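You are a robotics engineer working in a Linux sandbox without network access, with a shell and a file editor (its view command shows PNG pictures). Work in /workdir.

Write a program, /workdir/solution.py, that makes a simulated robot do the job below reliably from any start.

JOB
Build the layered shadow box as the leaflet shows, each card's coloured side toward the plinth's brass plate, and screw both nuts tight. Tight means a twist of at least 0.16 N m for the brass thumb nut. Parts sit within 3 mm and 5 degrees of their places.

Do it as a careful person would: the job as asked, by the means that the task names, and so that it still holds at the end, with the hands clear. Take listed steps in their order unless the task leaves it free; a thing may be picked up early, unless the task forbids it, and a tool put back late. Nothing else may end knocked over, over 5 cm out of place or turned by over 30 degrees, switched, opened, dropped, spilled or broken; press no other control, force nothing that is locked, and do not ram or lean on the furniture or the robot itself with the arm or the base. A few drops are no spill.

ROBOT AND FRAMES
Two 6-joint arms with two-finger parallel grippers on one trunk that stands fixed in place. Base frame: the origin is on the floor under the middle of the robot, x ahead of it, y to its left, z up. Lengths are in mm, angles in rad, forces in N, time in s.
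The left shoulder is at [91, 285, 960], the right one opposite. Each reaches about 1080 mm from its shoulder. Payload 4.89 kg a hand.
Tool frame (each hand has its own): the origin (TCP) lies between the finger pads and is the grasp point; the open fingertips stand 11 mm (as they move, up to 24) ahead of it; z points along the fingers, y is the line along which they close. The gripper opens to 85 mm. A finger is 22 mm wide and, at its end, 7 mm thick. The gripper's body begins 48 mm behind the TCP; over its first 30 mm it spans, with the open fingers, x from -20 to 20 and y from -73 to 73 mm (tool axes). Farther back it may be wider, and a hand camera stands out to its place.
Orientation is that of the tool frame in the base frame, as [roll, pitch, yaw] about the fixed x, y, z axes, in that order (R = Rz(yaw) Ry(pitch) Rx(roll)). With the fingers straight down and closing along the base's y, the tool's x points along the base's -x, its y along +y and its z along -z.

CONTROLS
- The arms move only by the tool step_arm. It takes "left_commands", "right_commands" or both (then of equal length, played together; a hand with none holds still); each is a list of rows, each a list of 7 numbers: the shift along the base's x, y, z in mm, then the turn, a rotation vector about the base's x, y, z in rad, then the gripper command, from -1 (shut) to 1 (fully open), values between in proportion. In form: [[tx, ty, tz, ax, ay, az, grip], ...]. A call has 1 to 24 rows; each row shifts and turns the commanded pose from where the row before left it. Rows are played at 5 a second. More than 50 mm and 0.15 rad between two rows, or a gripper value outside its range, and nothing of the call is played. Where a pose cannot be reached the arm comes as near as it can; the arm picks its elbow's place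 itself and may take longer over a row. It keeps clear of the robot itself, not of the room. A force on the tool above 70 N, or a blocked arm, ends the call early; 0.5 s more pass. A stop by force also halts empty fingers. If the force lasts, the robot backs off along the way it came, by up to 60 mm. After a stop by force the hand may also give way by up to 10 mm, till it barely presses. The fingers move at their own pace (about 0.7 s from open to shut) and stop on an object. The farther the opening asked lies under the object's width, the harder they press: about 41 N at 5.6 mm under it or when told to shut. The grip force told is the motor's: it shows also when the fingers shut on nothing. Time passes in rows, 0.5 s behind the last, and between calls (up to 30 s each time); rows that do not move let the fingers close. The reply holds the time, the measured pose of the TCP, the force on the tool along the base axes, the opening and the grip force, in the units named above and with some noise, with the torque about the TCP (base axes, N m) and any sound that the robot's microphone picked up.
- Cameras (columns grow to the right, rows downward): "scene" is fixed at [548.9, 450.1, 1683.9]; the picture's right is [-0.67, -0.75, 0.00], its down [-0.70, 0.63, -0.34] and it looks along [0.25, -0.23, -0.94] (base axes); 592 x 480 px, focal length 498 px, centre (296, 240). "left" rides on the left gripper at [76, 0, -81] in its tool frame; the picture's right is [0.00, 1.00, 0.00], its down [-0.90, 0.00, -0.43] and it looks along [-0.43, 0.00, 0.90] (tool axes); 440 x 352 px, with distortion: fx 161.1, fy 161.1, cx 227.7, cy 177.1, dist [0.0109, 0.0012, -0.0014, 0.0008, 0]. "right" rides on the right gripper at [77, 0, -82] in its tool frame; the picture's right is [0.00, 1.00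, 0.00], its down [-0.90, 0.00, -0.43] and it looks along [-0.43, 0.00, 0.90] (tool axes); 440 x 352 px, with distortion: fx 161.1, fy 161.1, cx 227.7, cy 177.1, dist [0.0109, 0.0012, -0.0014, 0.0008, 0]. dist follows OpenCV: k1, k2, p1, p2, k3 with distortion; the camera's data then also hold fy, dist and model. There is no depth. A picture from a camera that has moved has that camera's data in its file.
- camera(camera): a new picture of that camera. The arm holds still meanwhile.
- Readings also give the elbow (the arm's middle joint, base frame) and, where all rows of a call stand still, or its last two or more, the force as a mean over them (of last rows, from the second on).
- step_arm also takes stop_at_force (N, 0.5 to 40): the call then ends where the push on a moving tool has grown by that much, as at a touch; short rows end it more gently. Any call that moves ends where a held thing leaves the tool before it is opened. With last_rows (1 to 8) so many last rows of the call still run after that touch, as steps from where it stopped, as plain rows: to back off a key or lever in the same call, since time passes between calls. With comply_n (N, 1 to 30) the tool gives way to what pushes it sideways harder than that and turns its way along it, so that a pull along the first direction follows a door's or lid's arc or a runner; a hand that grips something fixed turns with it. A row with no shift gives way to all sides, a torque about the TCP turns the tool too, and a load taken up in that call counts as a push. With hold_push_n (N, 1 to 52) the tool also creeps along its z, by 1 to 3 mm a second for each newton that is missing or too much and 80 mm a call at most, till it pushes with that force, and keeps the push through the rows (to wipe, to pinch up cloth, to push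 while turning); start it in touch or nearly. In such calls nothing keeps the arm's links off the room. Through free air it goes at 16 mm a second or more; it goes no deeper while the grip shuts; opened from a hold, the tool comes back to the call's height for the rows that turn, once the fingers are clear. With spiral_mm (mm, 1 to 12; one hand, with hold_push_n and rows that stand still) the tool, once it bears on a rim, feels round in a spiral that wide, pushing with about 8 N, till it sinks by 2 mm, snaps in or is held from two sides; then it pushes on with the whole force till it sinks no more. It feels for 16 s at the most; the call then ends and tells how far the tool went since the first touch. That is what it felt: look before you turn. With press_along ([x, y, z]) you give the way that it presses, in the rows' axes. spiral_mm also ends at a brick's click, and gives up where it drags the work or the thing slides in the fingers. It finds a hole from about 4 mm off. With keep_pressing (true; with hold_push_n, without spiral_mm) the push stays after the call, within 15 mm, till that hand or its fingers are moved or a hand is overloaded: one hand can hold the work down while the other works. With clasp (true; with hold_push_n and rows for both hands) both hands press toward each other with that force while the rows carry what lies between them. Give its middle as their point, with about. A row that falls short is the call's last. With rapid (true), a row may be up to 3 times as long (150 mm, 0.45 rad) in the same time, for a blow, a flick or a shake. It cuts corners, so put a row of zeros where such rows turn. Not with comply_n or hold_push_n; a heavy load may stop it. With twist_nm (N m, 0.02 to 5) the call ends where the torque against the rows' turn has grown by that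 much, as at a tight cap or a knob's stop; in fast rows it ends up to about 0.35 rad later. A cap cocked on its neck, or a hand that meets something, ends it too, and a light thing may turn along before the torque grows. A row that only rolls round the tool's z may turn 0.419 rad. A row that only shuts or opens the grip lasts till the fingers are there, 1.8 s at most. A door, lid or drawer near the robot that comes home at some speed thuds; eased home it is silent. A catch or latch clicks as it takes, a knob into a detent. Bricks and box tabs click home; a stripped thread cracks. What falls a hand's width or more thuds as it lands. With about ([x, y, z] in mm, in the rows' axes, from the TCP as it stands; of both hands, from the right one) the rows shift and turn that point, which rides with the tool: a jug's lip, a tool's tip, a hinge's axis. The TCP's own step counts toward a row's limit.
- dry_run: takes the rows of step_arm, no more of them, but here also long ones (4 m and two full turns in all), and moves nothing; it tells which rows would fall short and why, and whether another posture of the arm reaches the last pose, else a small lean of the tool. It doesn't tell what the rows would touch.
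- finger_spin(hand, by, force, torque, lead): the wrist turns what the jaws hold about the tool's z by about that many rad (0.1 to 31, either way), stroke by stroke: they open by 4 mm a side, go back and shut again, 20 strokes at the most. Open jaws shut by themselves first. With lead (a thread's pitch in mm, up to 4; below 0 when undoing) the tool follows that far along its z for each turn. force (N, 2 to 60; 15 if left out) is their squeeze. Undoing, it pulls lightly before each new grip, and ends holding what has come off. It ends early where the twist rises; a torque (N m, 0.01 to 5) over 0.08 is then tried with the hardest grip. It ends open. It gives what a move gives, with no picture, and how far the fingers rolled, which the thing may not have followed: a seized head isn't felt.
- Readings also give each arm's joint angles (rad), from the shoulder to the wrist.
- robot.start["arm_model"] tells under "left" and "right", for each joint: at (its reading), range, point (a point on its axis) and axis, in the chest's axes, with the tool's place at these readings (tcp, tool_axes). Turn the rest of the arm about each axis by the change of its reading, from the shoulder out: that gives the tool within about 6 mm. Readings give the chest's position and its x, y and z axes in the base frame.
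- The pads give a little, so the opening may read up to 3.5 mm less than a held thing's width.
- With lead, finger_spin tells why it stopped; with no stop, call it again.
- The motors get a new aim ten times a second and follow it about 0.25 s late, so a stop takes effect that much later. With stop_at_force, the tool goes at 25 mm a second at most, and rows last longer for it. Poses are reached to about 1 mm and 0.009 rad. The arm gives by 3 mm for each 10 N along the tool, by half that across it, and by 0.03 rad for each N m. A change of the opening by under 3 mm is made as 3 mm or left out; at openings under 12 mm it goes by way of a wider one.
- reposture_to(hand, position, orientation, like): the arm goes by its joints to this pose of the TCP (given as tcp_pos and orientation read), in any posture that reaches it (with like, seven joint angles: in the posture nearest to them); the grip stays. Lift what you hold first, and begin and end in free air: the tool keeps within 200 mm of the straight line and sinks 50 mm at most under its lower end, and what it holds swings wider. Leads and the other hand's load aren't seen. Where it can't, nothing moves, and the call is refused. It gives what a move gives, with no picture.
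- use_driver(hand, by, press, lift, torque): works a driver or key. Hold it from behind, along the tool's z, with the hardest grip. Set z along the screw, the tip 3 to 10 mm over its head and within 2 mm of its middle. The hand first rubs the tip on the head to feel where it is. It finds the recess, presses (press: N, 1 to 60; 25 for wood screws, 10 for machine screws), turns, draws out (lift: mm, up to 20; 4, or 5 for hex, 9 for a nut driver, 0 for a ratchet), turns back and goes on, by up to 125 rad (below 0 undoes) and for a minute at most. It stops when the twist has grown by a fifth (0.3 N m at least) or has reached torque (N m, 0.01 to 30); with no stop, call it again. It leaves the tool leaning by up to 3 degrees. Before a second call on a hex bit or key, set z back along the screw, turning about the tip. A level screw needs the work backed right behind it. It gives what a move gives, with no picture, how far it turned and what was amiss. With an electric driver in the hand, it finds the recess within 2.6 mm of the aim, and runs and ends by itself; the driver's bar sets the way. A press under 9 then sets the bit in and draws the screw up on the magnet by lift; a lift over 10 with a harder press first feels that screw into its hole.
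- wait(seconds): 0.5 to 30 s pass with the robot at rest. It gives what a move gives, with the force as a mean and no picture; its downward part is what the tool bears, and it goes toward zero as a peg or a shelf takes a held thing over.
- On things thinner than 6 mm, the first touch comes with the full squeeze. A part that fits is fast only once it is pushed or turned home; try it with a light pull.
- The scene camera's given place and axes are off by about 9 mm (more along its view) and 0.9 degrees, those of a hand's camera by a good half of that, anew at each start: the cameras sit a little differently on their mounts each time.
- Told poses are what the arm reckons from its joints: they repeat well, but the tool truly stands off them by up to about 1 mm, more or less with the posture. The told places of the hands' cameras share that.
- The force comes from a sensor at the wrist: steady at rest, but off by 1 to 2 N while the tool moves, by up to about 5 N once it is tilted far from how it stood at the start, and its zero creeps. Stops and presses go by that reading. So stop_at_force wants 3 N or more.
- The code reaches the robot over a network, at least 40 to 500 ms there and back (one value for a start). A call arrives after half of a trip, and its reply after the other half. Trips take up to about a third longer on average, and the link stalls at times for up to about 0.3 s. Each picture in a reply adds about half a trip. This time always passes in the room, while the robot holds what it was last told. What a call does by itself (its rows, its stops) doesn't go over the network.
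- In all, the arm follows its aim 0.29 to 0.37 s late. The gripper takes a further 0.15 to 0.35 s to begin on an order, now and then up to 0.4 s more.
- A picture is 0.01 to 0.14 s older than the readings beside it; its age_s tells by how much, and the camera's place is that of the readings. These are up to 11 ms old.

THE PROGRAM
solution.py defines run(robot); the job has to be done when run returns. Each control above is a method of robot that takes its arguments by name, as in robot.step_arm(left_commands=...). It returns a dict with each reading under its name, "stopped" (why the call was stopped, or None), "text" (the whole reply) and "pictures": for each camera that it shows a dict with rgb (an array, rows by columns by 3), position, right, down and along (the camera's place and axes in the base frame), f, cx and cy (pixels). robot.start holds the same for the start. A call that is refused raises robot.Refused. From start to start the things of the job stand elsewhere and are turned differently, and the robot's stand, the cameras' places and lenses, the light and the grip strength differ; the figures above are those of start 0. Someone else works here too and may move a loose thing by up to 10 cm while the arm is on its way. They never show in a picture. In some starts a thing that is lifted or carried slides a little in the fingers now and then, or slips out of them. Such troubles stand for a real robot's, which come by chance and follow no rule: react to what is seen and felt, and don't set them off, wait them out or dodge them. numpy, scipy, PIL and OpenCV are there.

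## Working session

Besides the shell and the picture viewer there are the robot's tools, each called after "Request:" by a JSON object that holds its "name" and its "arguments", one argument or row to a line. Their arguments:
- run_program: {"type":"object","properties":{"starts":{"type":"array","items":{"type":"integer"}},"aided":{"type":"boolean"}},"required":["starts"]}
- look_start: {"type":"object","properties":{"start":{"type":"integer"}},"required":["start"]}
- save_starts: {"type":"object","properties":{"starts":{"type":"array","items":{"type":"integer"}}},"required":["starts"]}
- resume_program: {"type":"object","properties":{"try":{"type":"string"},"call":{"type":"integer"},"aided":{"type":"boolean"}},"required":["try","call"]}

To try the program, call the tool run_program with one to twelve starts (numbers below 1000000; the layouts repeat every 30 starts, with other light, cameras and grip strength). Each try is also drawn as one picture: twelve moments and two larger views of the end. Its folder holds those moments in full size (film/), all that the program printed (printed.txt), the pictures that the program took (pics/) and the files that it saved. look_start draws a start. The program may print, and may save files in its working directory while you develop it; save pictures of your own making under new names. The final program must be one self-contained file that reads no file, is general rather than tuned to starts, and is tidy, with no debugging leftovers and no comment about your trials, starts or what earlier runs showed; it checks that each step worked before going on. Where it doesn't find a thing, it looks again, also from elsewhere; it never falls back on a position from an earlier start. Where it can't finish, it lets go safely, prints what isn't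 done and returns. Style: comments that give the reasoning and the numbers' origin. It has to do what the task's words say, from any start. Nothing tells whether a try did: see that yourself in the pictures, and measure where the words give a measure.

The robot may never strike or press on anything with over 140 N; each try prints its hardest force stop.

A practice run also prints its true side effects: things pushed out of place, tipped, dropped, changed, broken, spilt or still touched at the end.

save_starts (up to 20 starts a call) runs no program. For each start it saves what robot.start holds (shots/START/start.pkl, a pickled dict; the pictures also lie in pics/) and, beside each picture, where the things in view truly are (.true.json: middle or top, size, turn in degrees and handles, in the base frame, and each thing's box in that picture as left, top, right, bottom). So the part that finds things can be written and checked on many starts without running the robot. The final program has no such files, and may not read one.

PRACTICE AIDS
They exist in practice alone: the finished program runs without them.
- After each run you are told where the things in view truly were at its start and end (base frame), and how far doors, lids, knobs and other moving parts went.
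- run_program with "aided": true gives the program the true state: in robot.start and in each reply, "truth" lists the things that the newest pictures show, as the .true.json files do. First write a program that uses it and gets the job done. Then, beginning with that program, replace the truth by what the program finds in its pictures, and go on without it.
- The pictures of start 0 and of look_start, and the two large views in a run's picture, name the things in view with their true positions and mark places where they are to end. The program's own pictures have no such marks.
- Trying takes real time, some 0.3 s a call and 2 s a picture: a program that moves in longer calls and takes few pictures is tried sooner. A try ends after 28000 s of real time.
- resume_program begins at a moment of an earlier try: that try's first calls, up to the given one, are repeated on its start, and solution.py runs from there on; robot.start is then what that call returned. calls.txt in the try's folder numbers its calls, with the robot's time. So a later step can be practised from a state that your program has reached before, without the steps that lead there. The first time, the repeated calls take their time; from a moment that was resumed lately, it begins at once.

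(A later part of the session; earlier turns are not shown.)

View /tmp/a.png

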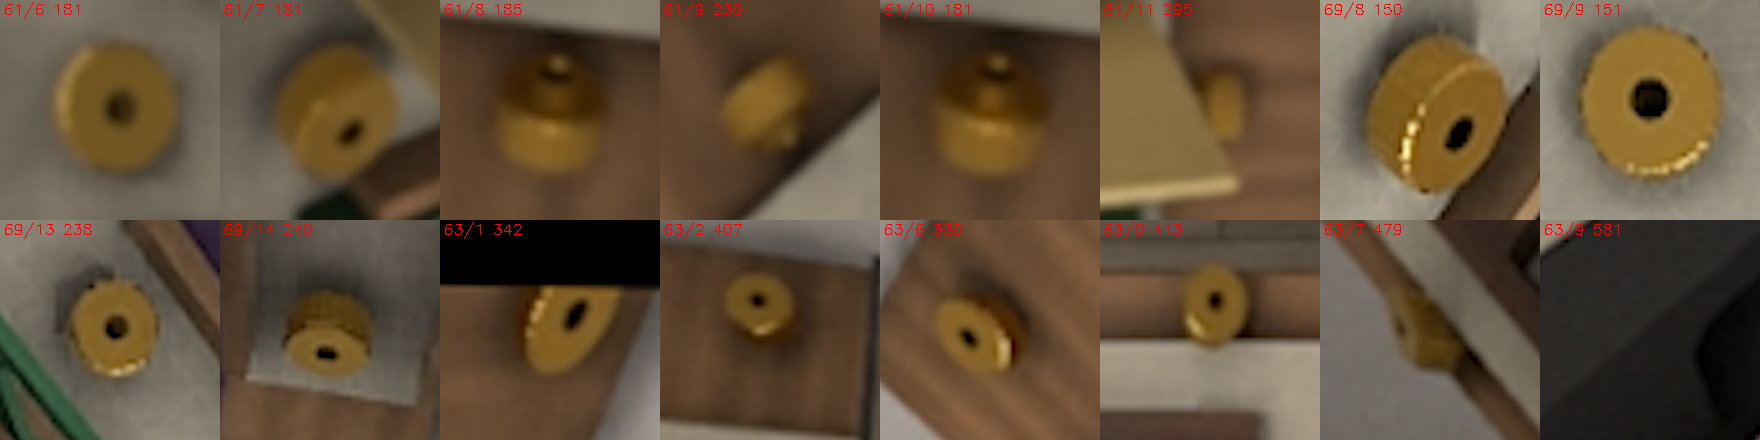

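```bash
cd /workdir; wc -l src/*.py; ls dev runs
```

```text
  432 src/a_base.py
  446 src/b_sight.py
  345 src/b_vision.py
  622 src/c_job.py
 1845 total
dev:
build.sh
ex1.py
ex2.py
ex3.py
ex4.py
ex5.py
ex6.py
exlib.py
geo.py
lab.py
meas.py
mock.py
mockall.sh
mont.py
only_survey.py
par.sh
r1.py
spy.py
stub_sight.py

runs:
003_start1
004_start0
005_start0
006_start0
007_start0
008_start0
009_start18
010_start0
010_start3
011_start31
011_start37
011_start38
011_start39
011_start43
011_start47
011_start48
011_start49
011_start51
011_start54
011_start57
011_start58
012_start61
012_start62
012_start66
013_start61
013_start63
013_start69
013_start78
```

```bash
cd /workdir; cat src/a_base.py
```

```text
"""Build the layered shadow box and screw its two thumb nuts tight.

The left arm does the work, because the right one cannot reach the plinth. The right hand
serves as a second camera that sees a carried card from the front.

Lengths are in mm and angles in degrees. A pose is a 4x4 matrix in the base frame.
"""
import collections
import contextlib
import itertools

import cv2
import numpy as np
from scipy.optimize import linear_sum_assignment
from scipy.sparse.csgraph import dijkstra
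from scipy.spatial.transform import Rotation


class Trouble(Exception):
    """A step did not go as planned and may be tried again."""


class Slipped(Trouble):
    """The carried part has left the fingers."""


class NoWay(Trouble):
    """The arm cannot get there without touching something."""


class GiveUp(Exception):
    """The job cannot be finished."""


# ------------------------------------------------------------------------------- geometry

X, Y, Z = np.eye(3)
DOWN = np.diag([-1.0, 1.0, -1.0, 1.0])     # fingers straight down, camera toward the robot
norm = np.linalg.norm
inv = np.linalg.inv


def shift(x, y=None, z=None):
    """Pure translation, from three numbers or one vector; arrays give arrays of poses."""
    way = np.asarray(x, float) if y is None else np.stack(np.broadcast_arrays(x, y, z), -1)
    poses = np.tile(np.eye(4), (*way.shape[:-1], 1, 1))
    poses[..., :3, 3] = way
    return poses


def turn(axis, angle=1.0):
    """Pure rotation by the rotation vector axis * angle; arrays give arrays of poses."""
    spin = np.asarray(angle, float)[..., None] * axis
    poses = shift(0 * spin)
    poses[..., :3, :3] = Rotation.from_rotvec(spin, degrees=True).as_matrix()
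    return poses


def unit(v):
    return v / np.maximum(norm(v, axis=-1, keepdims=True), 1e-9)


def carry(pose, points):
    """Points given in the pose's frame, in the base frame."""
    return np.asarray(points, float) @ pose[:3, :3].T + pose[:3, 3]


def frame(origin, z, x_hint):
    """The pose with this z axis whose x axis is nearest to x_hint."""
    pose = shift(origin)
    pose[:3, 2] = unit(np.asarray(z, float))
    pose[:3, 1] = unit(np.cross(pose[:3, 2], x_hint))
    pose[:3, 0] = np.cross(pose[:3, 1], pose[:3, 2])
    return pose


def between(a, b):
    """Translation and rotation vector, in base axes, that lead from pose a to pose b."""
    spin = Rotation.from_matrix(b[:3, :3] @ a[:3, :3].T).as_rotvec(degrees=True)
    return b[:3, 3] - a[:3, 3], spin


def sweep(a, b, step=12.0):
    """Poses along the straight way from a to b; a degree moves the wrist by about 3 mm."""
    way, spin = between(a, b)
    share = np.linspace(0, 1, int((norm(way) + 3 * norm(spin)) / step) + 2)[:, None]
    poses = np.tile(a, (len(share), 1, 1))
    poses[:, :3, 3] += share * way
    poses[:, :3, :3] = Rotation.from_rotvec(share * spin, degrees=True).as_matrix() @ a[:3, :3]
    return poses


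def tilt_of(pose):
    return np.degrees(np.arccos(np.clip(pose[2, 2], -1, 1)))


def yaw_of(pose):
    return np.degrees(np.arctan2(pose[1, 0], pose[0, 0]))


class Boxes:
    """Oriented boxes: frames (..., k, 4, 4) at their middles and half sizes (k, 3)."""

    def __init__(self, frames, half):
        self.frames, self.half = frames, half

    @staticmethod
    def of(*extents):
        """From (x0, x1, y0, y1, z0, z1) tuples."""
        ends = np.array(extents, float).reshape(-1, 3, 2)
        return Boxes(shift(ends.mean(2)), np.ptp(ends, axis=2) / 2)

    @staticmethod
    def join(sets):
        sets = sets or [Boxes.of()]
        return Boxes(np.concatenate([s.frames for s in sets], axis=-3),
                     np.concatenate([s.half for s in sets]))

    def at(self, poses):
        return Boxes(poses[..., None, :, :] @ self.frames, self.half)

    def gap(self, others, cap=30.0):
        """Clearance to the fixed boxes `others`, for each of this set's poses, at most cap."""
        frames = self.frames.reshape(-1, len(self.half), 4, 4)
        local = np.einsum("mij,nkj->nkmi", inv(others.frames)[:, :3], frames[..., 3])
        rough = norm(np.maximum(abs(local) - others.half, 0), axis=-1)
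        n, k, m = np.nonzero(rough - norm(self.half, axis=1)[:, None] < cap)
        # Separating-axis test on the pairs that are near: 3 + 3 face normals, 9 edge pairs.
        rel = inv(others.frames)[m] @ frames[n, k]
        r, t, a, b = rel[:, :3, :3], rel[:, :3, 3], others.half[m], self.half[k]
        q = abs(r)
        i, j = [1, 2, 0], [2, 0, 1]
        edges = (abs(t[:, j, None] * r[:, i] - t[:, i, None] * r[:, j])
                 - a[:, i, None] * q[:, j] - a[:, j, None] * q[:, i]
                 - b[:, None, i] * q[:, :, j] - b[:, None, j] * q[:, :, i])
        edges = np.where(q < 0.999, edges / np.sqrt(np.maximum(1 - q * q, 1e-6)), -np.inf)
        apart = np.hstack([abs(t) - a - np.einsum("pij,pj->pi", q, b),
                           abs(np.einsum("pij,pi->pj", r, t)) - b - np.einsum("pij,pi->pj", q, a),
                           edges.reshape(-1, 9)]).max(1)
        least = np.full(len(frames), cap)
        np.minimum.at(least, n, apart)
        return least

    def distance(self, points):
        """From each point to the nearest box; below zero inside it."""
        least = np.full(len(points), np.inf)
        for back, half in zip(inv(self.frames), self.half):
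            least = np.minimum(least, (abs(carry(back, points)) - half).max(1))
        return least

    def hit(self, eye, rays):
        """At which multiple of each ray from the eye it first enters a box."""
        first = np.full(len(rays), np.inf)
        for back, half in zip(inv(self.frames), self.half):
            start, ray = carry(back, eye), rays @ back[:3, :3].T + 1e-9
            near, far = (-half - start) / ray, (half - start) / ray
            enter, leave = np.minimum(near, far).max(1), np.maximum(near, far).min(1)
            first = np.where((0 < enter) & (enter < np.minimum(leave, first)), enter, first)
        return first


# ------------------------------------------------------------------------------- the parts
# Sizes were measured in calibrated pictures. Each part's origin is the middle of its foot.

PLINTH_TOP = 20.0           # the brass plate is on the plinth's -y face
ROD_X, ROD_TOP = 70.0, 141.0
WALL_X, WALL_HEIGHT = 67.0, 101.0       # a wall's middle; its grooves face its own +x
CARD_HEIGHT = 100.0         # a card's coloured side is its -y face
GROOVE_PITCH = 14.0
ROOF_THICKNESS, CREST_TOP = 8.0, 38.0
NUT_HEIGHT, NUT_HEAD = 15.0, 10.0       # NUT_HEAD: height of the knurled head's middle
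BOARD_THICKNESS = 9.0
ROOM_WALL = 350.0           # from the middle of the board's place on the table

# The leaflet's order, from the back of the box to the front.
LAYERS = ("yellow card", "pink card", "purple card", "blue card", "green card", "black card",
          "clear pane")

SOLIDS = {
    "plinth": Boxes.of((-88, 88, -62, 62, 0, PLINTH_TOP),
                       (-73, -67, -3, 3, PLINTH_TOP, ROD_TOP), (67, 73, -3, 3, PLINTH_TOP, ROD_TOP)),
    "wall": Boxes.of((-10, 10, -56, 56, 0, WALL_HEIGHT)),
    "card": Boxes.of((-62, 62, -1.5, 1.5, 0, CARD_HEIGHT)),
    "roof": Boxes.of(*((-88, 88, y0, y1, 0, ROOF_THICKNESS) for y0, y1 in ((-9, 9), (-62, -48), (48, 62))),
                     (-88, -50, -62, 62, 0, ROOF_THICKNESS), (50, 88, -62, 62, 0, ROOF_THICKNESS),
                     (-26, 26, -6, 6, ROOF_THICKNESS, CREST_TOP)),
    "nut": Boxes.of((-12, 12, -12, 12, 0, NUT_HEIGHT)),
    "holder": Boxes.of((-44, 44, -10, 10, 0, 14)),
    "pin": Boxes.of((-3, 3, -3, 3, 0, 21)),
    # The board's origin is the middle of its top, with x pointing away from the robot.
    "board": Boxes.of((-180, 180, -255, 255, -BOARD_THICKNESS, 0)),
    # The table's origin lies under the board's; the room's wall runs along its left edge.
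    "table": Boxes.of((-200, 400, -280, 340, -40, 0), (-900, 600, ROOM_WALL, 450, -700, 1200)),
    # The leaflet's origin is the middle of its lower edge; x runs up its leaning face.
    "leaflet": Boxes.of((0, 305, -210, 210, -10, 0)),
}
GRIP_WIDTH = {"wall": 20.0, "card": 3.0, "roof": 12.0, "nut": 24.0}


class Thing:
    def __init__(self, name, kind, pose):
        self.name, self.kind, self.pose = name, kind, pose

    @property
    def boxes(self):
        return SOLIDS[self.kind].at(self.pose)

    @property
    def place(self):
        return self.pose[:3, 3]

    @property
    def middle(self):
        """The middle of its main box, in its own frame."""
        return SOLIDS[self.kind].frames[0, :3, 3]


# ------------------------------------------------------------------------------- the arms


def fingertip(opening):
    """How far the fingertips stand ahead of the TCP: they swing on links 57 mm long."""
    return 24.2 - 57 + np.sqrt(57 ** 2 - (opening / 2 - 5) ** 2)


def gripper_boxes(opening):
    """Pads, fingers, knuckles, palm, camera and flange in the tool's frame."""
    tip, inner = fingertip(opening), opening / 2
    knuckle = 63 + opening / 8.5
    sides = [(-x, x, s * inner, s * (inner + y), back, front) for s in (-1, 1)
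             for x, y, back, front in ((11, 7.5, tip - 38, tip), (14, 32, tip - 62, tip - 30),
                                       (20, 16 + (knuckle - inner) / 2, -55, tip - 62))]
    return Boxes.of(*sides, (-20, 20, -inner, inner, -55, -48),
                    (-20, 20, -knuckle, knuckle, -84, -55),
                    (-38, 38, -44, 44, -150, -78), (38, 108, -24, 24, -120, -70),
                    (-42, 42, -42, 42, -285, -150))


class Posture:
    """Closed-form inverse kinematics of one arm for an array of tool poses.

    The lengths are read off robot.start["arm_model"]: the base axis stands at (60, +-420),
    the shoulder at z 960, the links are 425 and 392 long, the wrist's centre lies 242 behind
    the TCP and 134 inward of the arm's plane, and the wrist's two offsets are 100 and 127.
    """

    def __init__(self, side, poses):
        self.shoulder = np.array([60.0, 420.0 * side, 960.0])
        z = poses[:, :3, 2]
        self.centre = poses[:, :3, 3] - 242 * z
        out = self.centre - self.shoulder
        heading = (np.arctan2(out[:, 1], out[:, 0])
                   + side * np.arcsin(134 / np.maximum(norm(out[:, :2], axis=1), 135)))
        self.normal = np.stack([-np.sin(heading), np.cos(heading), 0 * heading], 1)
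        self.link = unit(np.cross(z, self.normal))
        self.wrist = self.centre - 100 * self.link + 127 * side * self.normal
        self.stretch = norm(self.wrist - self.shoulder, axis=1)
        self.roll = np.degrees(np.arccos(np.clip(-(poses[:, :3, 0] * self.link).sum(1), -1, 1)))
        self.skew = np.degrees(np.arcsin(np.clip(abs((z * self.normal).sum(1)), 0, 1)))
        self.side = side

    def spare(self, room_wall):
        """The least reserve, in mm or degrees, to any of the arm's limits."""
        return np.min([814 - self.stretch,              # 817 is a straight elbow
                       self.stretch - 200,
                       168 - self.roll,                 # the last joint turns +-175
                       65 - self.skew,                  # at 90 the wrist is singular
                       room_wall - 88 - self.wrist[:, 1]], axis=0)  # its housing is 75 thick

    def boxes(self):
        """The wrist's housings and the forearm."""
        along = unit(self.wrist - self.shoulder)
        bend = np.arccos(np.clip((self.stretch ** 2 + 392 ** 2 - 425 ** 2)
                                 / (2 * 392 * self.stretch), -1, 1))[:, None]
        forearm = np.cos(bend) * along - np.sin(bend) * np.cross(along, self.normal)
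        frames = np.tile(np.eye(4), (len(along), 3, 1, 1))
        for k, (middle, x) in enumerate(((self.centre - 50 * self.link, self.link),
                                         (self.wrist - 64 * self.side * self.normal, self.link),
                                         (self.wrist - 196 * forearm, forearm))):
            frames[:, k, :3] = np.stack([x, self.normal, np.cross(x, self.normal), middle], 2)
        return Boxes(frames, np.array([[90.0, 45, 45], [45, 110, 45], [230, 45, 45]]))


class Arm:
    """One arm: its readings, what it carries, and moves that keep clear of the known things."""

    def __init__(self, world, hand):
        self.world, self.hand = world, hand
        self.side = 1 if hand == "left" else -1
        self.asked = 85.0           # the opening asked for
        self.load = None            # the carried Thing
        self.hold = None            # its pose in the tool's frame

    # -- state

    def reading(self, name):
        return self.world.readings[f"{self.hand}_{name}"]

    @property
    def pose(self):
        pose = shift(self.reading("tcp_pos"))
        pose[:3, :3] = Rotation.from_euler("xyz", self.reading("orientation")).as_matrix()
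        return pose

    @property
    def opening(self):
        return self.reading("opening")

    def boxes(self, poses=None, opening=None):
        poses = self.pose[None] if poses is None else poses
        opening = self.opening if opening is None else opening
        return Boxes.join([gripper_boxes(opening).at(poses), Posture(self.side, poses).boxes()])

    def spare(self, poses):
        return Posture(self.side, poses).spare(self.world.room_wall)

    # -- planning

    def route(self, goal, margin=10.0):
        """Poses to pass on the way to the goal, or None: the shortest way through a small
        graph of poses above both ends, whose edges are checked only when a way uses them."""
        start = self.pose
        fixed = self.world.obstacles(self, self.load)

        def free(poses):
            moving = [self.boxes(poses, max(self.opening, self.asked))]
            if self.load:
                moving.append(SOLIDS[self.load.kind].at(poses @ self.hold))
            return np.stack([Boxes.join(moving).gap(fixed), self.spare(poses)], 1)

        nodes = [start, goal]
        for end in (start, goal):
            home = unit((Posture(self.side, end[None]).shoulder - end[:3, 3]) * (1, 1, 0))
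            nodes += [shift(up * Z + back * home) @ end
                      for up in (0, 25, 60, 100, 150) for back in (0, 20, 50, 120) if up + back]
            nodes += [shift(-back * end[:3, 2]) @ end for back in (30, 80)]
        for x, y, z in itertools.product((560, 700), (150, 320), (1020, 1100)):
            place = shift(x, y if self.side > 0 else y - 400, z)
            nodes += [place @ turn(Z, yaw) @ DOWN for yaw in (-120, -50, 50, 120)]
        nodes = np.array(nodes)
        room = free(nodes)
        # An end that is already close to something must not rule out every way.
        need = np.minimum((margin, 0.0), room[:2].min(0) - (1.0, 2.0))
        nodes = nodes[(room >= need).all(1)]
        cosine = (np.einsum("aij,bij->ab", nodes[:, :3, :3], nodes[:, :3, :3]) - 1) / 2
        cost = (40 + norm(nodes[:, None, :3, 3] - nodes[None, :, :3, 3], axis=2)
                + 4 * np.degrees(np.arccos(np.clip(cosine, -1, 1))))
        checked = set()
        while True:
            length, before = dijkstra(cost, indices=0, return_predecessors=True)
            if np.isinf(length[1]):
                return None
            way = [1]
            while way[0]:
                way.insert(0, before[way[0]])
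            for a, b in zip(way, way[1:]):
                if (a, b) not in checked:
                    if (free(sweep(nodes[a], nodes[b])) < need).any():
                        cost[a, b] = cost[b, a] = np.inf
                        break
                    checked.add((a, b))
            else:
                return list(nodes[way[1:]])

    # -- moving

    def rows(self, way=np.zeros(3), spin=np.zeros(3), step=36.0, swing=7.5):
        """Equal rows for a straight move, each of at most step mm and swing degrees."""
        count = int(np.ceil(max(norm(way) / step, norm(spin) / swing, 1e-6)))
        row = [*(np.asarray(way) / count), *np.radians(spin / count), self.asked / 42.5 - 1]
        return [[float(v) for v in row]] * count

    def take(self, reply):
        """Note a reply's readings, and whether the load is still between the fingers."""
        self.world.readings = reply
        if self.load:
            self.load.pose = self.pose @ self.hold
            if self.opening < GRIP_WIDTH[self.load.kind] / 3 or "left the tool" in str(reply["stopped"]):
                name, self.load = self.load.name, None
                raise Slipped(f"the {name} slipped out of the fingers")
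        return reply["stopped"]

    def play(self, rows, **options):
        """Play rows; returns why they were stopped, if they were."""
        for first in range(0, len(rows), 24):
            commands = {f"{self.hand}_commands": rows[first:first + 24]}
            stopped = self.take(self.world.robot.step_arm(**commands, **options))
            if stopped:
                return stopped
        return None

    def follow(self, poses, step=36.0):
        """Go through the poses, pausing at each so that the lagging arm cuts no corner."""
        rows = []
        for a, b in zip([self.pose] + poses, poses):
            rows += self.rows(*between(a, b), step) + self.rows()
        stopped = self.play(rows)
        if stopped:
            raise Trouble(f"the {self.hand} arm was {stopped}")

    def travel(self, goal, opening=None):
        if opening is not None:
            self.asked = opening
        way = self.route(goal) or self.route(goal, margin=4.0)
        if way is None:
            raise NoWay(f"no free way for the {self.hand} arm")
        self.follow(way)

    def settle(self, goal, point=np.zeros(3)):
        """Go straight to the goal and take out what is left of the error at this tool point."""
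        self.follow([goal], step=15.0)
        for _ in range(3):
            error = carry(goal, point) - carry(self.pose, point)
            spin = between(self.pose, goal)[1]
            if norm(spin) > 0.45:
                self.follow([goal])
            elif norm(error) > 0.35:
                self.follow([shift(error) @ self.pose])
            else:
                break

    def feel(self, way, force, speed=25.0):
        """Move straight until the push grows by force; returns whether it touched."""
        return bool(self.play(self.rows(way, step=speed / 5) + self.rows(), stop_at_force=force))

    def grip(self, opening):
        self.asked = opening
        self.play(self.rows())

    def release(self, opening):
        self.load = None
        self.grip(opening)
```

```bash
cd /workdir; cat src/b_vision.py
```

```text
# ------------------------------------------------------------------------------- how things look

# Colours as they show when lit from above, as shares of the cream board's colour.
PAINTS = {
    "board": (1.0, 1.0, 1.0), "table": (0.72, 0.57, 0.44), "holder": (0.77, 0.63, 0.51),
    "wall": (0.95, 0.86, 0.72), "walnut": (0.50, 0.40, 0.35), "brass": (0.79, 0.63, 0.29),
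    "steel": (0.80, 0.81, 0.87), "paper": (1.05, 1.07, 1.13), "card's back": (0.78, 0.75, 0.75),
    "yellow card": (1.12, 0.99, 0.68), "pink card": (0.97, 0.62, 0.76),
    "purple card": (0.54, 0.41, 0.72), "blue card": (0.34, 0.52, 0.87),
    "green card": (0.27, 0.50, 0.37), "black card": (0.36, 0.36, 0.37),
    "clear pane": (0.88, 0.94, 0.98),
}


def likeness(colours, paints, shade, leeway=0.25):
    """From 0 to 1, how well colours pass for these paints under about this much light."""
    lit = np.maximum((colours * paints).sum(-1) / (paints * paints).sum(-1), 0.01)
    hue = norm(colours - lit[..., None] * paints, axis=-1) / (0.015 + 0.03 * colours.mean(-1))
    return 1 / (1 + hue ** 4 / 4 + (np.log(lit / shade) / leeway) ** 4 / 16)


class Outline:
    """Points along a thing's edges, each with the two faces that meet there.

    point and tangent are (n, 3). normal and span are (n, 2, 3): for each face, the way out of
    it and the way across it. paint is (n, 2, 3): the thing's colour, and that of its +y side.
    """

    def __init__(self, *arrays):
        self.arrays = arrays
        self.point, self.tangent, self.normal, self.span, self.paint = arrays

    def __getitem__(self, index):
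        return Outline(*(array[index] for array in self.arrays))

    def __add__(self, other):
        return Outline(*map(np.concatenate, zip(self.arrays, other.arrays)))

    def top(self):
        return self[self.point[:, 2] == self.point[:, 2].max()]


def prism(corners, bottom, top, paint, rim, step=5.0, hole=False):
    """Outline of an upright prism on corners given anticlockwise; its ends are rim wide."""
    corners = np.c_[corners, np.zeros(len(corners))][::-1 if hole else 1]
    sides = np.roll(corners, -1, 0) - corners
    outward = np.cross(unit(sides), Z)
    rows = []

    def line(start, way, normals, spans):
        count = max(1, round(norm(way) / step))
        rows.extend((start + (k + 0.5) / count * way, unit(way), normals, spans, [PAINTS[paint]] * 2)
                    for k in range(count))

    for k, (corner, side, out) in enumerate(zip(corners, sides, outward)):
        for level, up in ((top, Z), (bottom, -Z)):
            line(corner + level * Z, side, (up, out), (-rim * out, (bottom - top) * up))
        if np.cross(sides[k - 1], side)[2] > 0:
            line(corner + bottom * Z, (top - bottom) * Z, (outward[k - 1], out), (-sides[k - 1], side))
    return Outline(*map(np.array, zip(*rows)))


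def oblong(x0, x1, y0, y1):
    return [(x0, y0), (x1, y0), (x1, y1), (x0, y1)]


def circle(radius, x=0.0, count=8):
    angles = np.arange(count) * 2 * np.pi / count
    return np.c_[x + radius * np.cos(angles), radius * np.sin(angles)]


def wall_outline():
    """Of the grooves, only their flared mouths in the top are seen from all sides."""
    teeth = [(x, y + aside) for y in GROOVE_PITCH * np.arange(-3, 4)
             for x, aside in ((10, -4.4), (4, -4.4), (4, 4.4), (10, 4.4))]
    back = [(10, 52), (4, 52), (4, 56), (-10, 56), (-10, -56), (4, -56), (4, -52), (10, -52)]
    comb = prism(back + teeth, 0, WALL_HEIGHT, "wall", 14)
    block = prism(back, 0, WALL_HEIGHT, "wall", 14, 7)
    bore = prism(circle(3.5, -3), 0, WALL_HEIGHT, "wall", 7, hole=True)
    return block[block.point[:, 2] < WALL_HEIGHT] + comb.top() + bore.top()


def nut_outline():
    """Shiny brass shows no creases, so the nut is known by its contour and its dark hole."""
    head = prism(circle(12, count=16), 5, NUT_HEIGHT, "brass", 9)
    collar = prism(circle(6), 0, 5, "brass", 3)
    collar = collar[collar.point[:, 2] < 5]
    # The head hides the collar from above, as if the collar's side faced well downward.
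    collar.normal[:] = unit(collar.normal - Z)
    outline = head + collar
    outline.span[:] = 2 * unit(outline.span)
    mouths = prism(circle(3), 0, NUT_HEIGHT, "brass", 3, hole=True)
    mouths = mouths[mouths.normal[:, 0, 2] != 0]
    mouths.normal[:, 1] = mouths.span[:, 1] = 0
    return outline + mouths


# The lower edge of each card's window, from left to right as seen from its coloured side.
SKYLINES = {
    "pink card": [(-52, 57), (-25, 73), (-9, 57), (1, 62), (21, 50), (38, 59), (52, 53)],
    "purple card": [(-52, 51), (-28, 51), (22, 37), (52, 47)],
    "blue card": [(-52, 29), (11, 29), (17, 63), (27, 29), (52, 29)],
    "green card": [(-52, 29), (-43, 29), (-34, 70), (-22, 24), (52, 19)],
    "black card": [(-52, 15), (52, 15)],
}


def card_outline(name):
    """The rim and the front are coloured; the bars around a window are 10 mm wide."""
    card = prism(oblong(-62, 62, 0, CARD_HEIGHT), -1.5, 1.5, name, 10)
    if name in SKYLINES:
        card += prism(SKYLINES[name] + [(52, 88.5), (-52, 88.5)], -1.5, 1.5, name, 10, 8, hole=True)
    if name != "clear pane":
        card.paint[:, 1] = PAINTS["card's back"]
    upright = turn(X, 90)[:3, :3].round()
    return Outline(*(array @ upright.T for array in card.arrays[:4]), card.paint)


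OUTLINES = {
    "board": prism(oblong(-180, 180, -255, 255), -99, 0, "board", 50, 12).top(),
    "table": prism(oblong(-200, 400, -280, 340), -99, 0, "table", 20, 15).top(),
    "leaflet": prism(oblong(0, 297, -210, 210), -99, 0, "paper", 8, 15).top(),
    "holder": prism(oblong(-44, 44, -10, 10), 0, 14, "holder", 8, 8).top(),
    "pin": prism(circle(2.5, 0, 4), 0, 20, "holder", 2, 10),
    "plinth": (prism(oblong(-88, 88, -62, 62), 0, PLINTH_TOP, "walnut", 50)
               + prism(circle(2.5, -ROD_X, 4), PLINTH_TOP, ROD_TOP, "steel", 2, 20)
               + prism(circle(2.5, ROD_X, 4), PLINTH_TOP, ROD_TOP, "steel", 2, 20)),
    "wall": wall_outline(),
    "roof": (prism(oblong(-88, 88, -62, 62), 0, ROOF_THICKNESS, "walnut", 14)
             + prism(oblong(-50, 50, 9, 48), 0, ROOF_THICKNESS, "walnut", 14, hole=True)
             + prism(oblong(-50, 50, -48, -9), 0, ROOF_THICKNESS, "walnut", 14, hole=True)),
    "nut": nut_outline(),
    **{name: card_outline(name) for name in LAYERS},
}


# ------------------------------------------------------------------------------- pictures


class Camera:
    """What all pictures of one camera share: how it truly sits, and its colour cast."""

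    def __init__(self):
        self.pose = np.eye(4)       # in the frame of the camera as it is told
        self.white = np.array([0.68, 0.65, 0.58])       # the board's colour in its pictures


# Points on edges in a picture: the index of the pose, the place in the camera's frame, how many
# pixels a step along each camera axis moves the point inward across its edge, how many pixels
# wide the face inside is, and that face's paint and share of light.
Edges = collections.namedtuple("Edges", "pose seen pull width paint shade")


class View:
    """One picture, freed of lens distortion, with the boxes of what the arms put in its way."""

    def __init__(self, picture, camera, blinds):
        self.camera, self.blinds = camera, blinds
        self.known = self.depth = None      # the last boxes asked about, and depths found for them
        self.told = frame(picture["position"], picture["along"], picture["right"])
        self.focal, self.middle = picture["f"], np.array([picture["cx"], picture["cy"]])
        self.size = np.array(picture["rgb"].shape[1::-1])
        lens, ideal = (np.array([[self.focal, 0, picture["cx"]], [0, fy, picture["cy"]], [0, 0, 1]])
                       for fy in (picture["fy"], self.focal))
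        maps = cv2.initUndistortRectifyMap(lens, np.array(picture["dist"], float), None, ideal,
                                           tuple(self.size), cv2.CV_32FC1)
        # Blur spreads light, so edges stay in place only once the picture's gamma is undone.
        light = (picture["rgb"].astype(np.float32) / 255) ** 2.2
        self.light = cv2.remap(light, *maps, cv2.INTER_CUBIC).clip(0, 1)
        self.smooth = cv2.GaussianBlur(self.light ** (1 / 2.2), (0, 0), 0.6)

    @property
    def pose(self):
        return self.told @ self.camera.pose

    def project(self, seen):
        """Pixels of points given in the camera's frame."""
        return self.middle + self.focal * seen[..., :2] / np.maximum(seen[..., 2:], 1.0)

    def colours(self, pixels):
        pixels = np.clip(np.rint(pixels).astype(int), 0, self.size - 1)
        return self.smooth[pixels[..., 1], pixels[..., 0]] / self.camera.white

    def shows(self, seen, blinds):
        """Which of these points are in the picture and behind none of the boxes."""
        pixels = self.project(seen)
        inside = (seen[:, 2] > 25) & ((pixels > 15) & (pixels < self.size - 15)).all(1)
        if blinds is not self.known:
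            self.known, self.depth = blinds, np.zeros(self.size.prod())
        cells = (np.rint(pixels[inside] / 1.5) @ (1, self.size[0])).astype(int)
        new = np.unique(cells[self.depth[cells] == 0])
        rays = (1.5 * np.c_[new % self.size[0], new // self.size[0]] - self.middle) / self.focal
        boxes = Boxes.join([self.blinds, blinds])
        boxes.half += 1.0
        self.depth[new] = boxes.hit(self.pose[:3, 3], np.c_[rays, 0 * new + 1] @ self.pose[:3, :3].T)
        inside[inside] = self.depth[cells] > seen[inside, 2] - 7
        return inside

    def edges(self, outline, poses, blinds):
        """The outline's points that make clear edges in this picture, for an array of poses."""
        rel = inv(self.pose) @ poses
        sight = outline.point - inv(rel)[:, None, :3, 3]
        facing = np.einsum("nki,hni->hnk", outline.normal, sight) < 0
        pose, point = np.nonzero(facing.any(2))
        sight, facing, spin = sight[pose, point], facing[pose, point], rel[pose, :3, :3]
        plane = np.cross(sight, outline.tangent[point])
        seen, pull = (np.einsum("pij,pj->pi", spin, v) for v in (sight, plane))
        scale = self.focal / np.maximum(seen[:, 2:] * norm(pull[:, :2], axis=1, keepdims=True), 1e-6)
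        wide = np.einsum("pki,pi->pk", outline.span[point], plane * scale)
        # An edge must not point at the camera, and a crease is blurred into the next edge
        # unless both its faces are some pixels wide.
        good = norm(plane, axis=1) > 0.25 * norm(sight, axis=1)
        good &= ~facing.all(1) | (abs(wide).min(1) > 3.5)
        good[good] = self.shows(seen[good], blinds)
        pose, point, seen, pull, wide, facing = (a[good] for a in (pose, point, seen, pull * scale, wide, facing))
        # The colour is judged on the wider face; past a narrow one lies the hidden one's opposite.
        face = np.arange(len(pose)), np.argmax(np.minimum(abs(wide), 4) + 0.1 * facing, axis=1)
        normal = outline.normal[point][face] * np.where(facing[face], 1, -1)[:, None]
        # The light comes from above: an upright face gets 0.62 of what a level one gets.
        shade = 0.62 + 0.38 * (normal * poses[pose, 2, :3]).sum(1).clip(0, 1)
        # Colour is blurred more than brightness, so a face under 4 pixels wide looks greyer.
        wide, paint = wide[face][:, None], outline.paint[point, (normal[:, 1] > 0.5).astype(int)]
        paint += (paint.mean(1, keepdims=True) - paint) * np.clip(0.5 - abs(wide) / 8, 0, 0.35)
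        return Edges(pose, seen, pull * np.sign(wide), abs(wide[:, 0]), paint, shade)

    def beside(self, edges, reach):
        """The colours up to reach pixels inside, and that far outside, each edge."""
        pixels, inward = self.project(edges.seen), unit(edges.pull[:, :2])
        return (self.colours(pixels + np.minimum(edges.width / 2, reach)[:, None] * inward),
                self.colours(pixels - reach * inward))

    def offsets(self, edges, reach):
        """How many pixels inward of each point the picture's edge lies, and from 0 to 1 how
        clear that edge is. Of the edges within reach, one with the right colour inside wins."""
        steps = np.arange(-reach - 1, reach + 1.1, 0.5)
        inward = unit(edges.pull[:, None, :2])
        line = self.project(edges.seen)[:, None] + steps[:, None] * inward
        profile = sum(cv2.remap(self.light, (line + k * inward[..., ::-1] * (1, -1)).astype(np.float32),
                                None, cv2.INTER_CUBIC) for k in (-1, 0, 1)) / 3
        slope = norm(profile[:, 2:] - profile[:, :-2], axis=2)
        before, here, after = slope[:, :-2], slope[:, 1:-1], slope[:, 2:]
        places = steps[2:-2] + 0.25 * (before - after) / np.minimum(before + after - 2 * here, -1e-9)
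        contrast = np.where((here >= before) & (here >= after), here, 0.0)
        contrast /= np.sqrt(profile[:, 2:-2].mean(2).clip(0.01))    # grain makes about 0.03
        inside = self.colours(line[:, 2:-2] + np.minimum(edges.width / 2, 2)[:, None, None] * inward)
        match = 0.2 + 0.8 * likeness(inside, edges.paint[:, None], edges.shade[:, None])
        best = np.argmax(np.sqrt(contrast) * match * np.exp(-0.5 * (steps[2:-2] / reach) ** 2), axis=1)
        best = np.arange(len(best)), best
        return places[best].clip(-reach - 1, reach + 1), match[best] * (contrast[best] / 0.15 - 0.2).clip(0, 1)


# ------------------------------------------------------------------------------- matching


def evidence(views, outline, poses, blinds, reach=2.0):
    """For each pose, the sum of what speaks for it, and the number of points in sight.

    A point counts 1 if the colour inside it is right and differs from that outside it.
    """
    total, count = np.zeros((2, len(poses)))
    for view in views:
        edges = view.edges(outline, poses, blinds)
        inside, outside = view.beside(edges, reach)
        match = likeness(inside, edges.paint, edges.shade)
        edge = np.clip(norm(inside - outside, axis=1) / 0.15, 0, 1)
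        total += np.bincount(edges.pose, 0.15 * match + 0.1 * edge + 0.75 * match * edge, len(poses))
        count += np.bincount(edges.pose, minlength=len(poses))
    return total, count


def merit_of(views, outline, poses, blinds, reach=2.0):
    """Evidence beyond what chance gives, so that more points in sight are no gain as such."""
    total, count = evidence(views, outline, poses, blinds, reach)
    return total - 0.25 * count


def nudge(twist):
    """Poses for shifts along, and turns about, a frame's own axes."""
    return shift(twist[..., :3]) @ turn(twist[..., 3:])


def climb(rate, poses, slack, middle, dice):
    """Improve each pose by random steps about this middle, first as large as the slack and
    then ever smaller, while rate(poses, reach) looks ever more closely. Best first."""
    for size in (1.0, 0.8, 0.6, 0.45, 0.3, 0.2, 0.15, 0.1):
        twists = size * dice.normal(size=(len(poses), max(24, 300 // len(poses)), 6)) * slack
        twists *= dice.random(twists.shape) < 0.6
        twists[:, 0] = 0
        steps = nudge(twists.reshape(-1, 6)).reshape(len(poses), -1, 4, 4)
        tries = poses[:, None] @ shift(middle) @ steps @ shift(-middle)
        merit = rate(tries.reshape(-1, 4, 4), 2 + 0.3 * size * max(slack[:3])).reshape(len(poses), -1)
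        poses = tries[np.arange(len(poses)), merit.argmax(1)]
    return poses[np.argsort(-merit.max(1))]


def lever(points, pull):
    """How far small shifts and turns of a frame move points in it across their edges."""
    return np.hstack([pull, np.radians(np.cross(points, pull))])


def fit(views, things, loose, scenery, reaches=(3, 2, 1.5, 1.5)):
    """Move cameras and things until the things' edges lie on the pictures' edges.

    loose maps each tuple of cameras or things that may move as one to its slack: how far it is
    likely to be off along and about the first one's axes. scenery is all that may be in the
    way. Each round of weighted least squares looks for edges within its reach, in pixels.
    Returns from 0 to 1 how well the edges agree in the end.
    """
    slack = np.concatenate([np.array(amounts, float) for amounts in loose.values()])
    begun = {member: member.pose for group in loose for member in group}
    state = np.zeros(len(slack))
    for reach in reaches:
        parts = []
        for view, thing in itertools.product(views, things):
            blinds = Boxes.join([other.boxes for other in scenery if other is not thing])
            edges = view.edges(OUTLINES[thing.name], thing.pose[None], blinds)
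            seen, pull = edges.seen, edges.pull
            rows = np.zeros((len(seen), len(loose), 6))
            for k, group in enumerate(loose):
                if view.camera in group:
                    rows[:, k] = -lever(seen, pull)
                elif thing in group:
                    back = inv(group[0].pose) @ view.pose
                    rows[:, k] = lever(carry(back, seen), pull @ back[:3, :3].T)
            if len(seen):
                parts.append((rows.reshape(len(seen), -1) * slack, *view.offsets(edges, reach)))
        if not parts:
            return 0.0
        matrix, offsets, clearness = map(np.concatenate, zip(*parts))
        step = np.zeros(len(state))
        for _ in range(6):
            miss = (offsets - matrix @ step) / (0.25 * reach)
            weight = clearness / (1 + miss ** 2)
            normal = matrix.T @ (weight[:, None] * matrix) + np.eye(len(state))
            step = np.linalg.solve(normal, matrix.T @ (weight * offsets) - state)
        state += step
        for member, pose in begun.items():
            member.pose = pose
        for group, twist in zip(loose, (state * slack).reshape(-1, 6)):
            move = begun[group[0]] @ nudge(twist) @ inv(begun[group[0]])
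            for member in group:
                member.pose = move @ member.pose
    return weight.mean()
```

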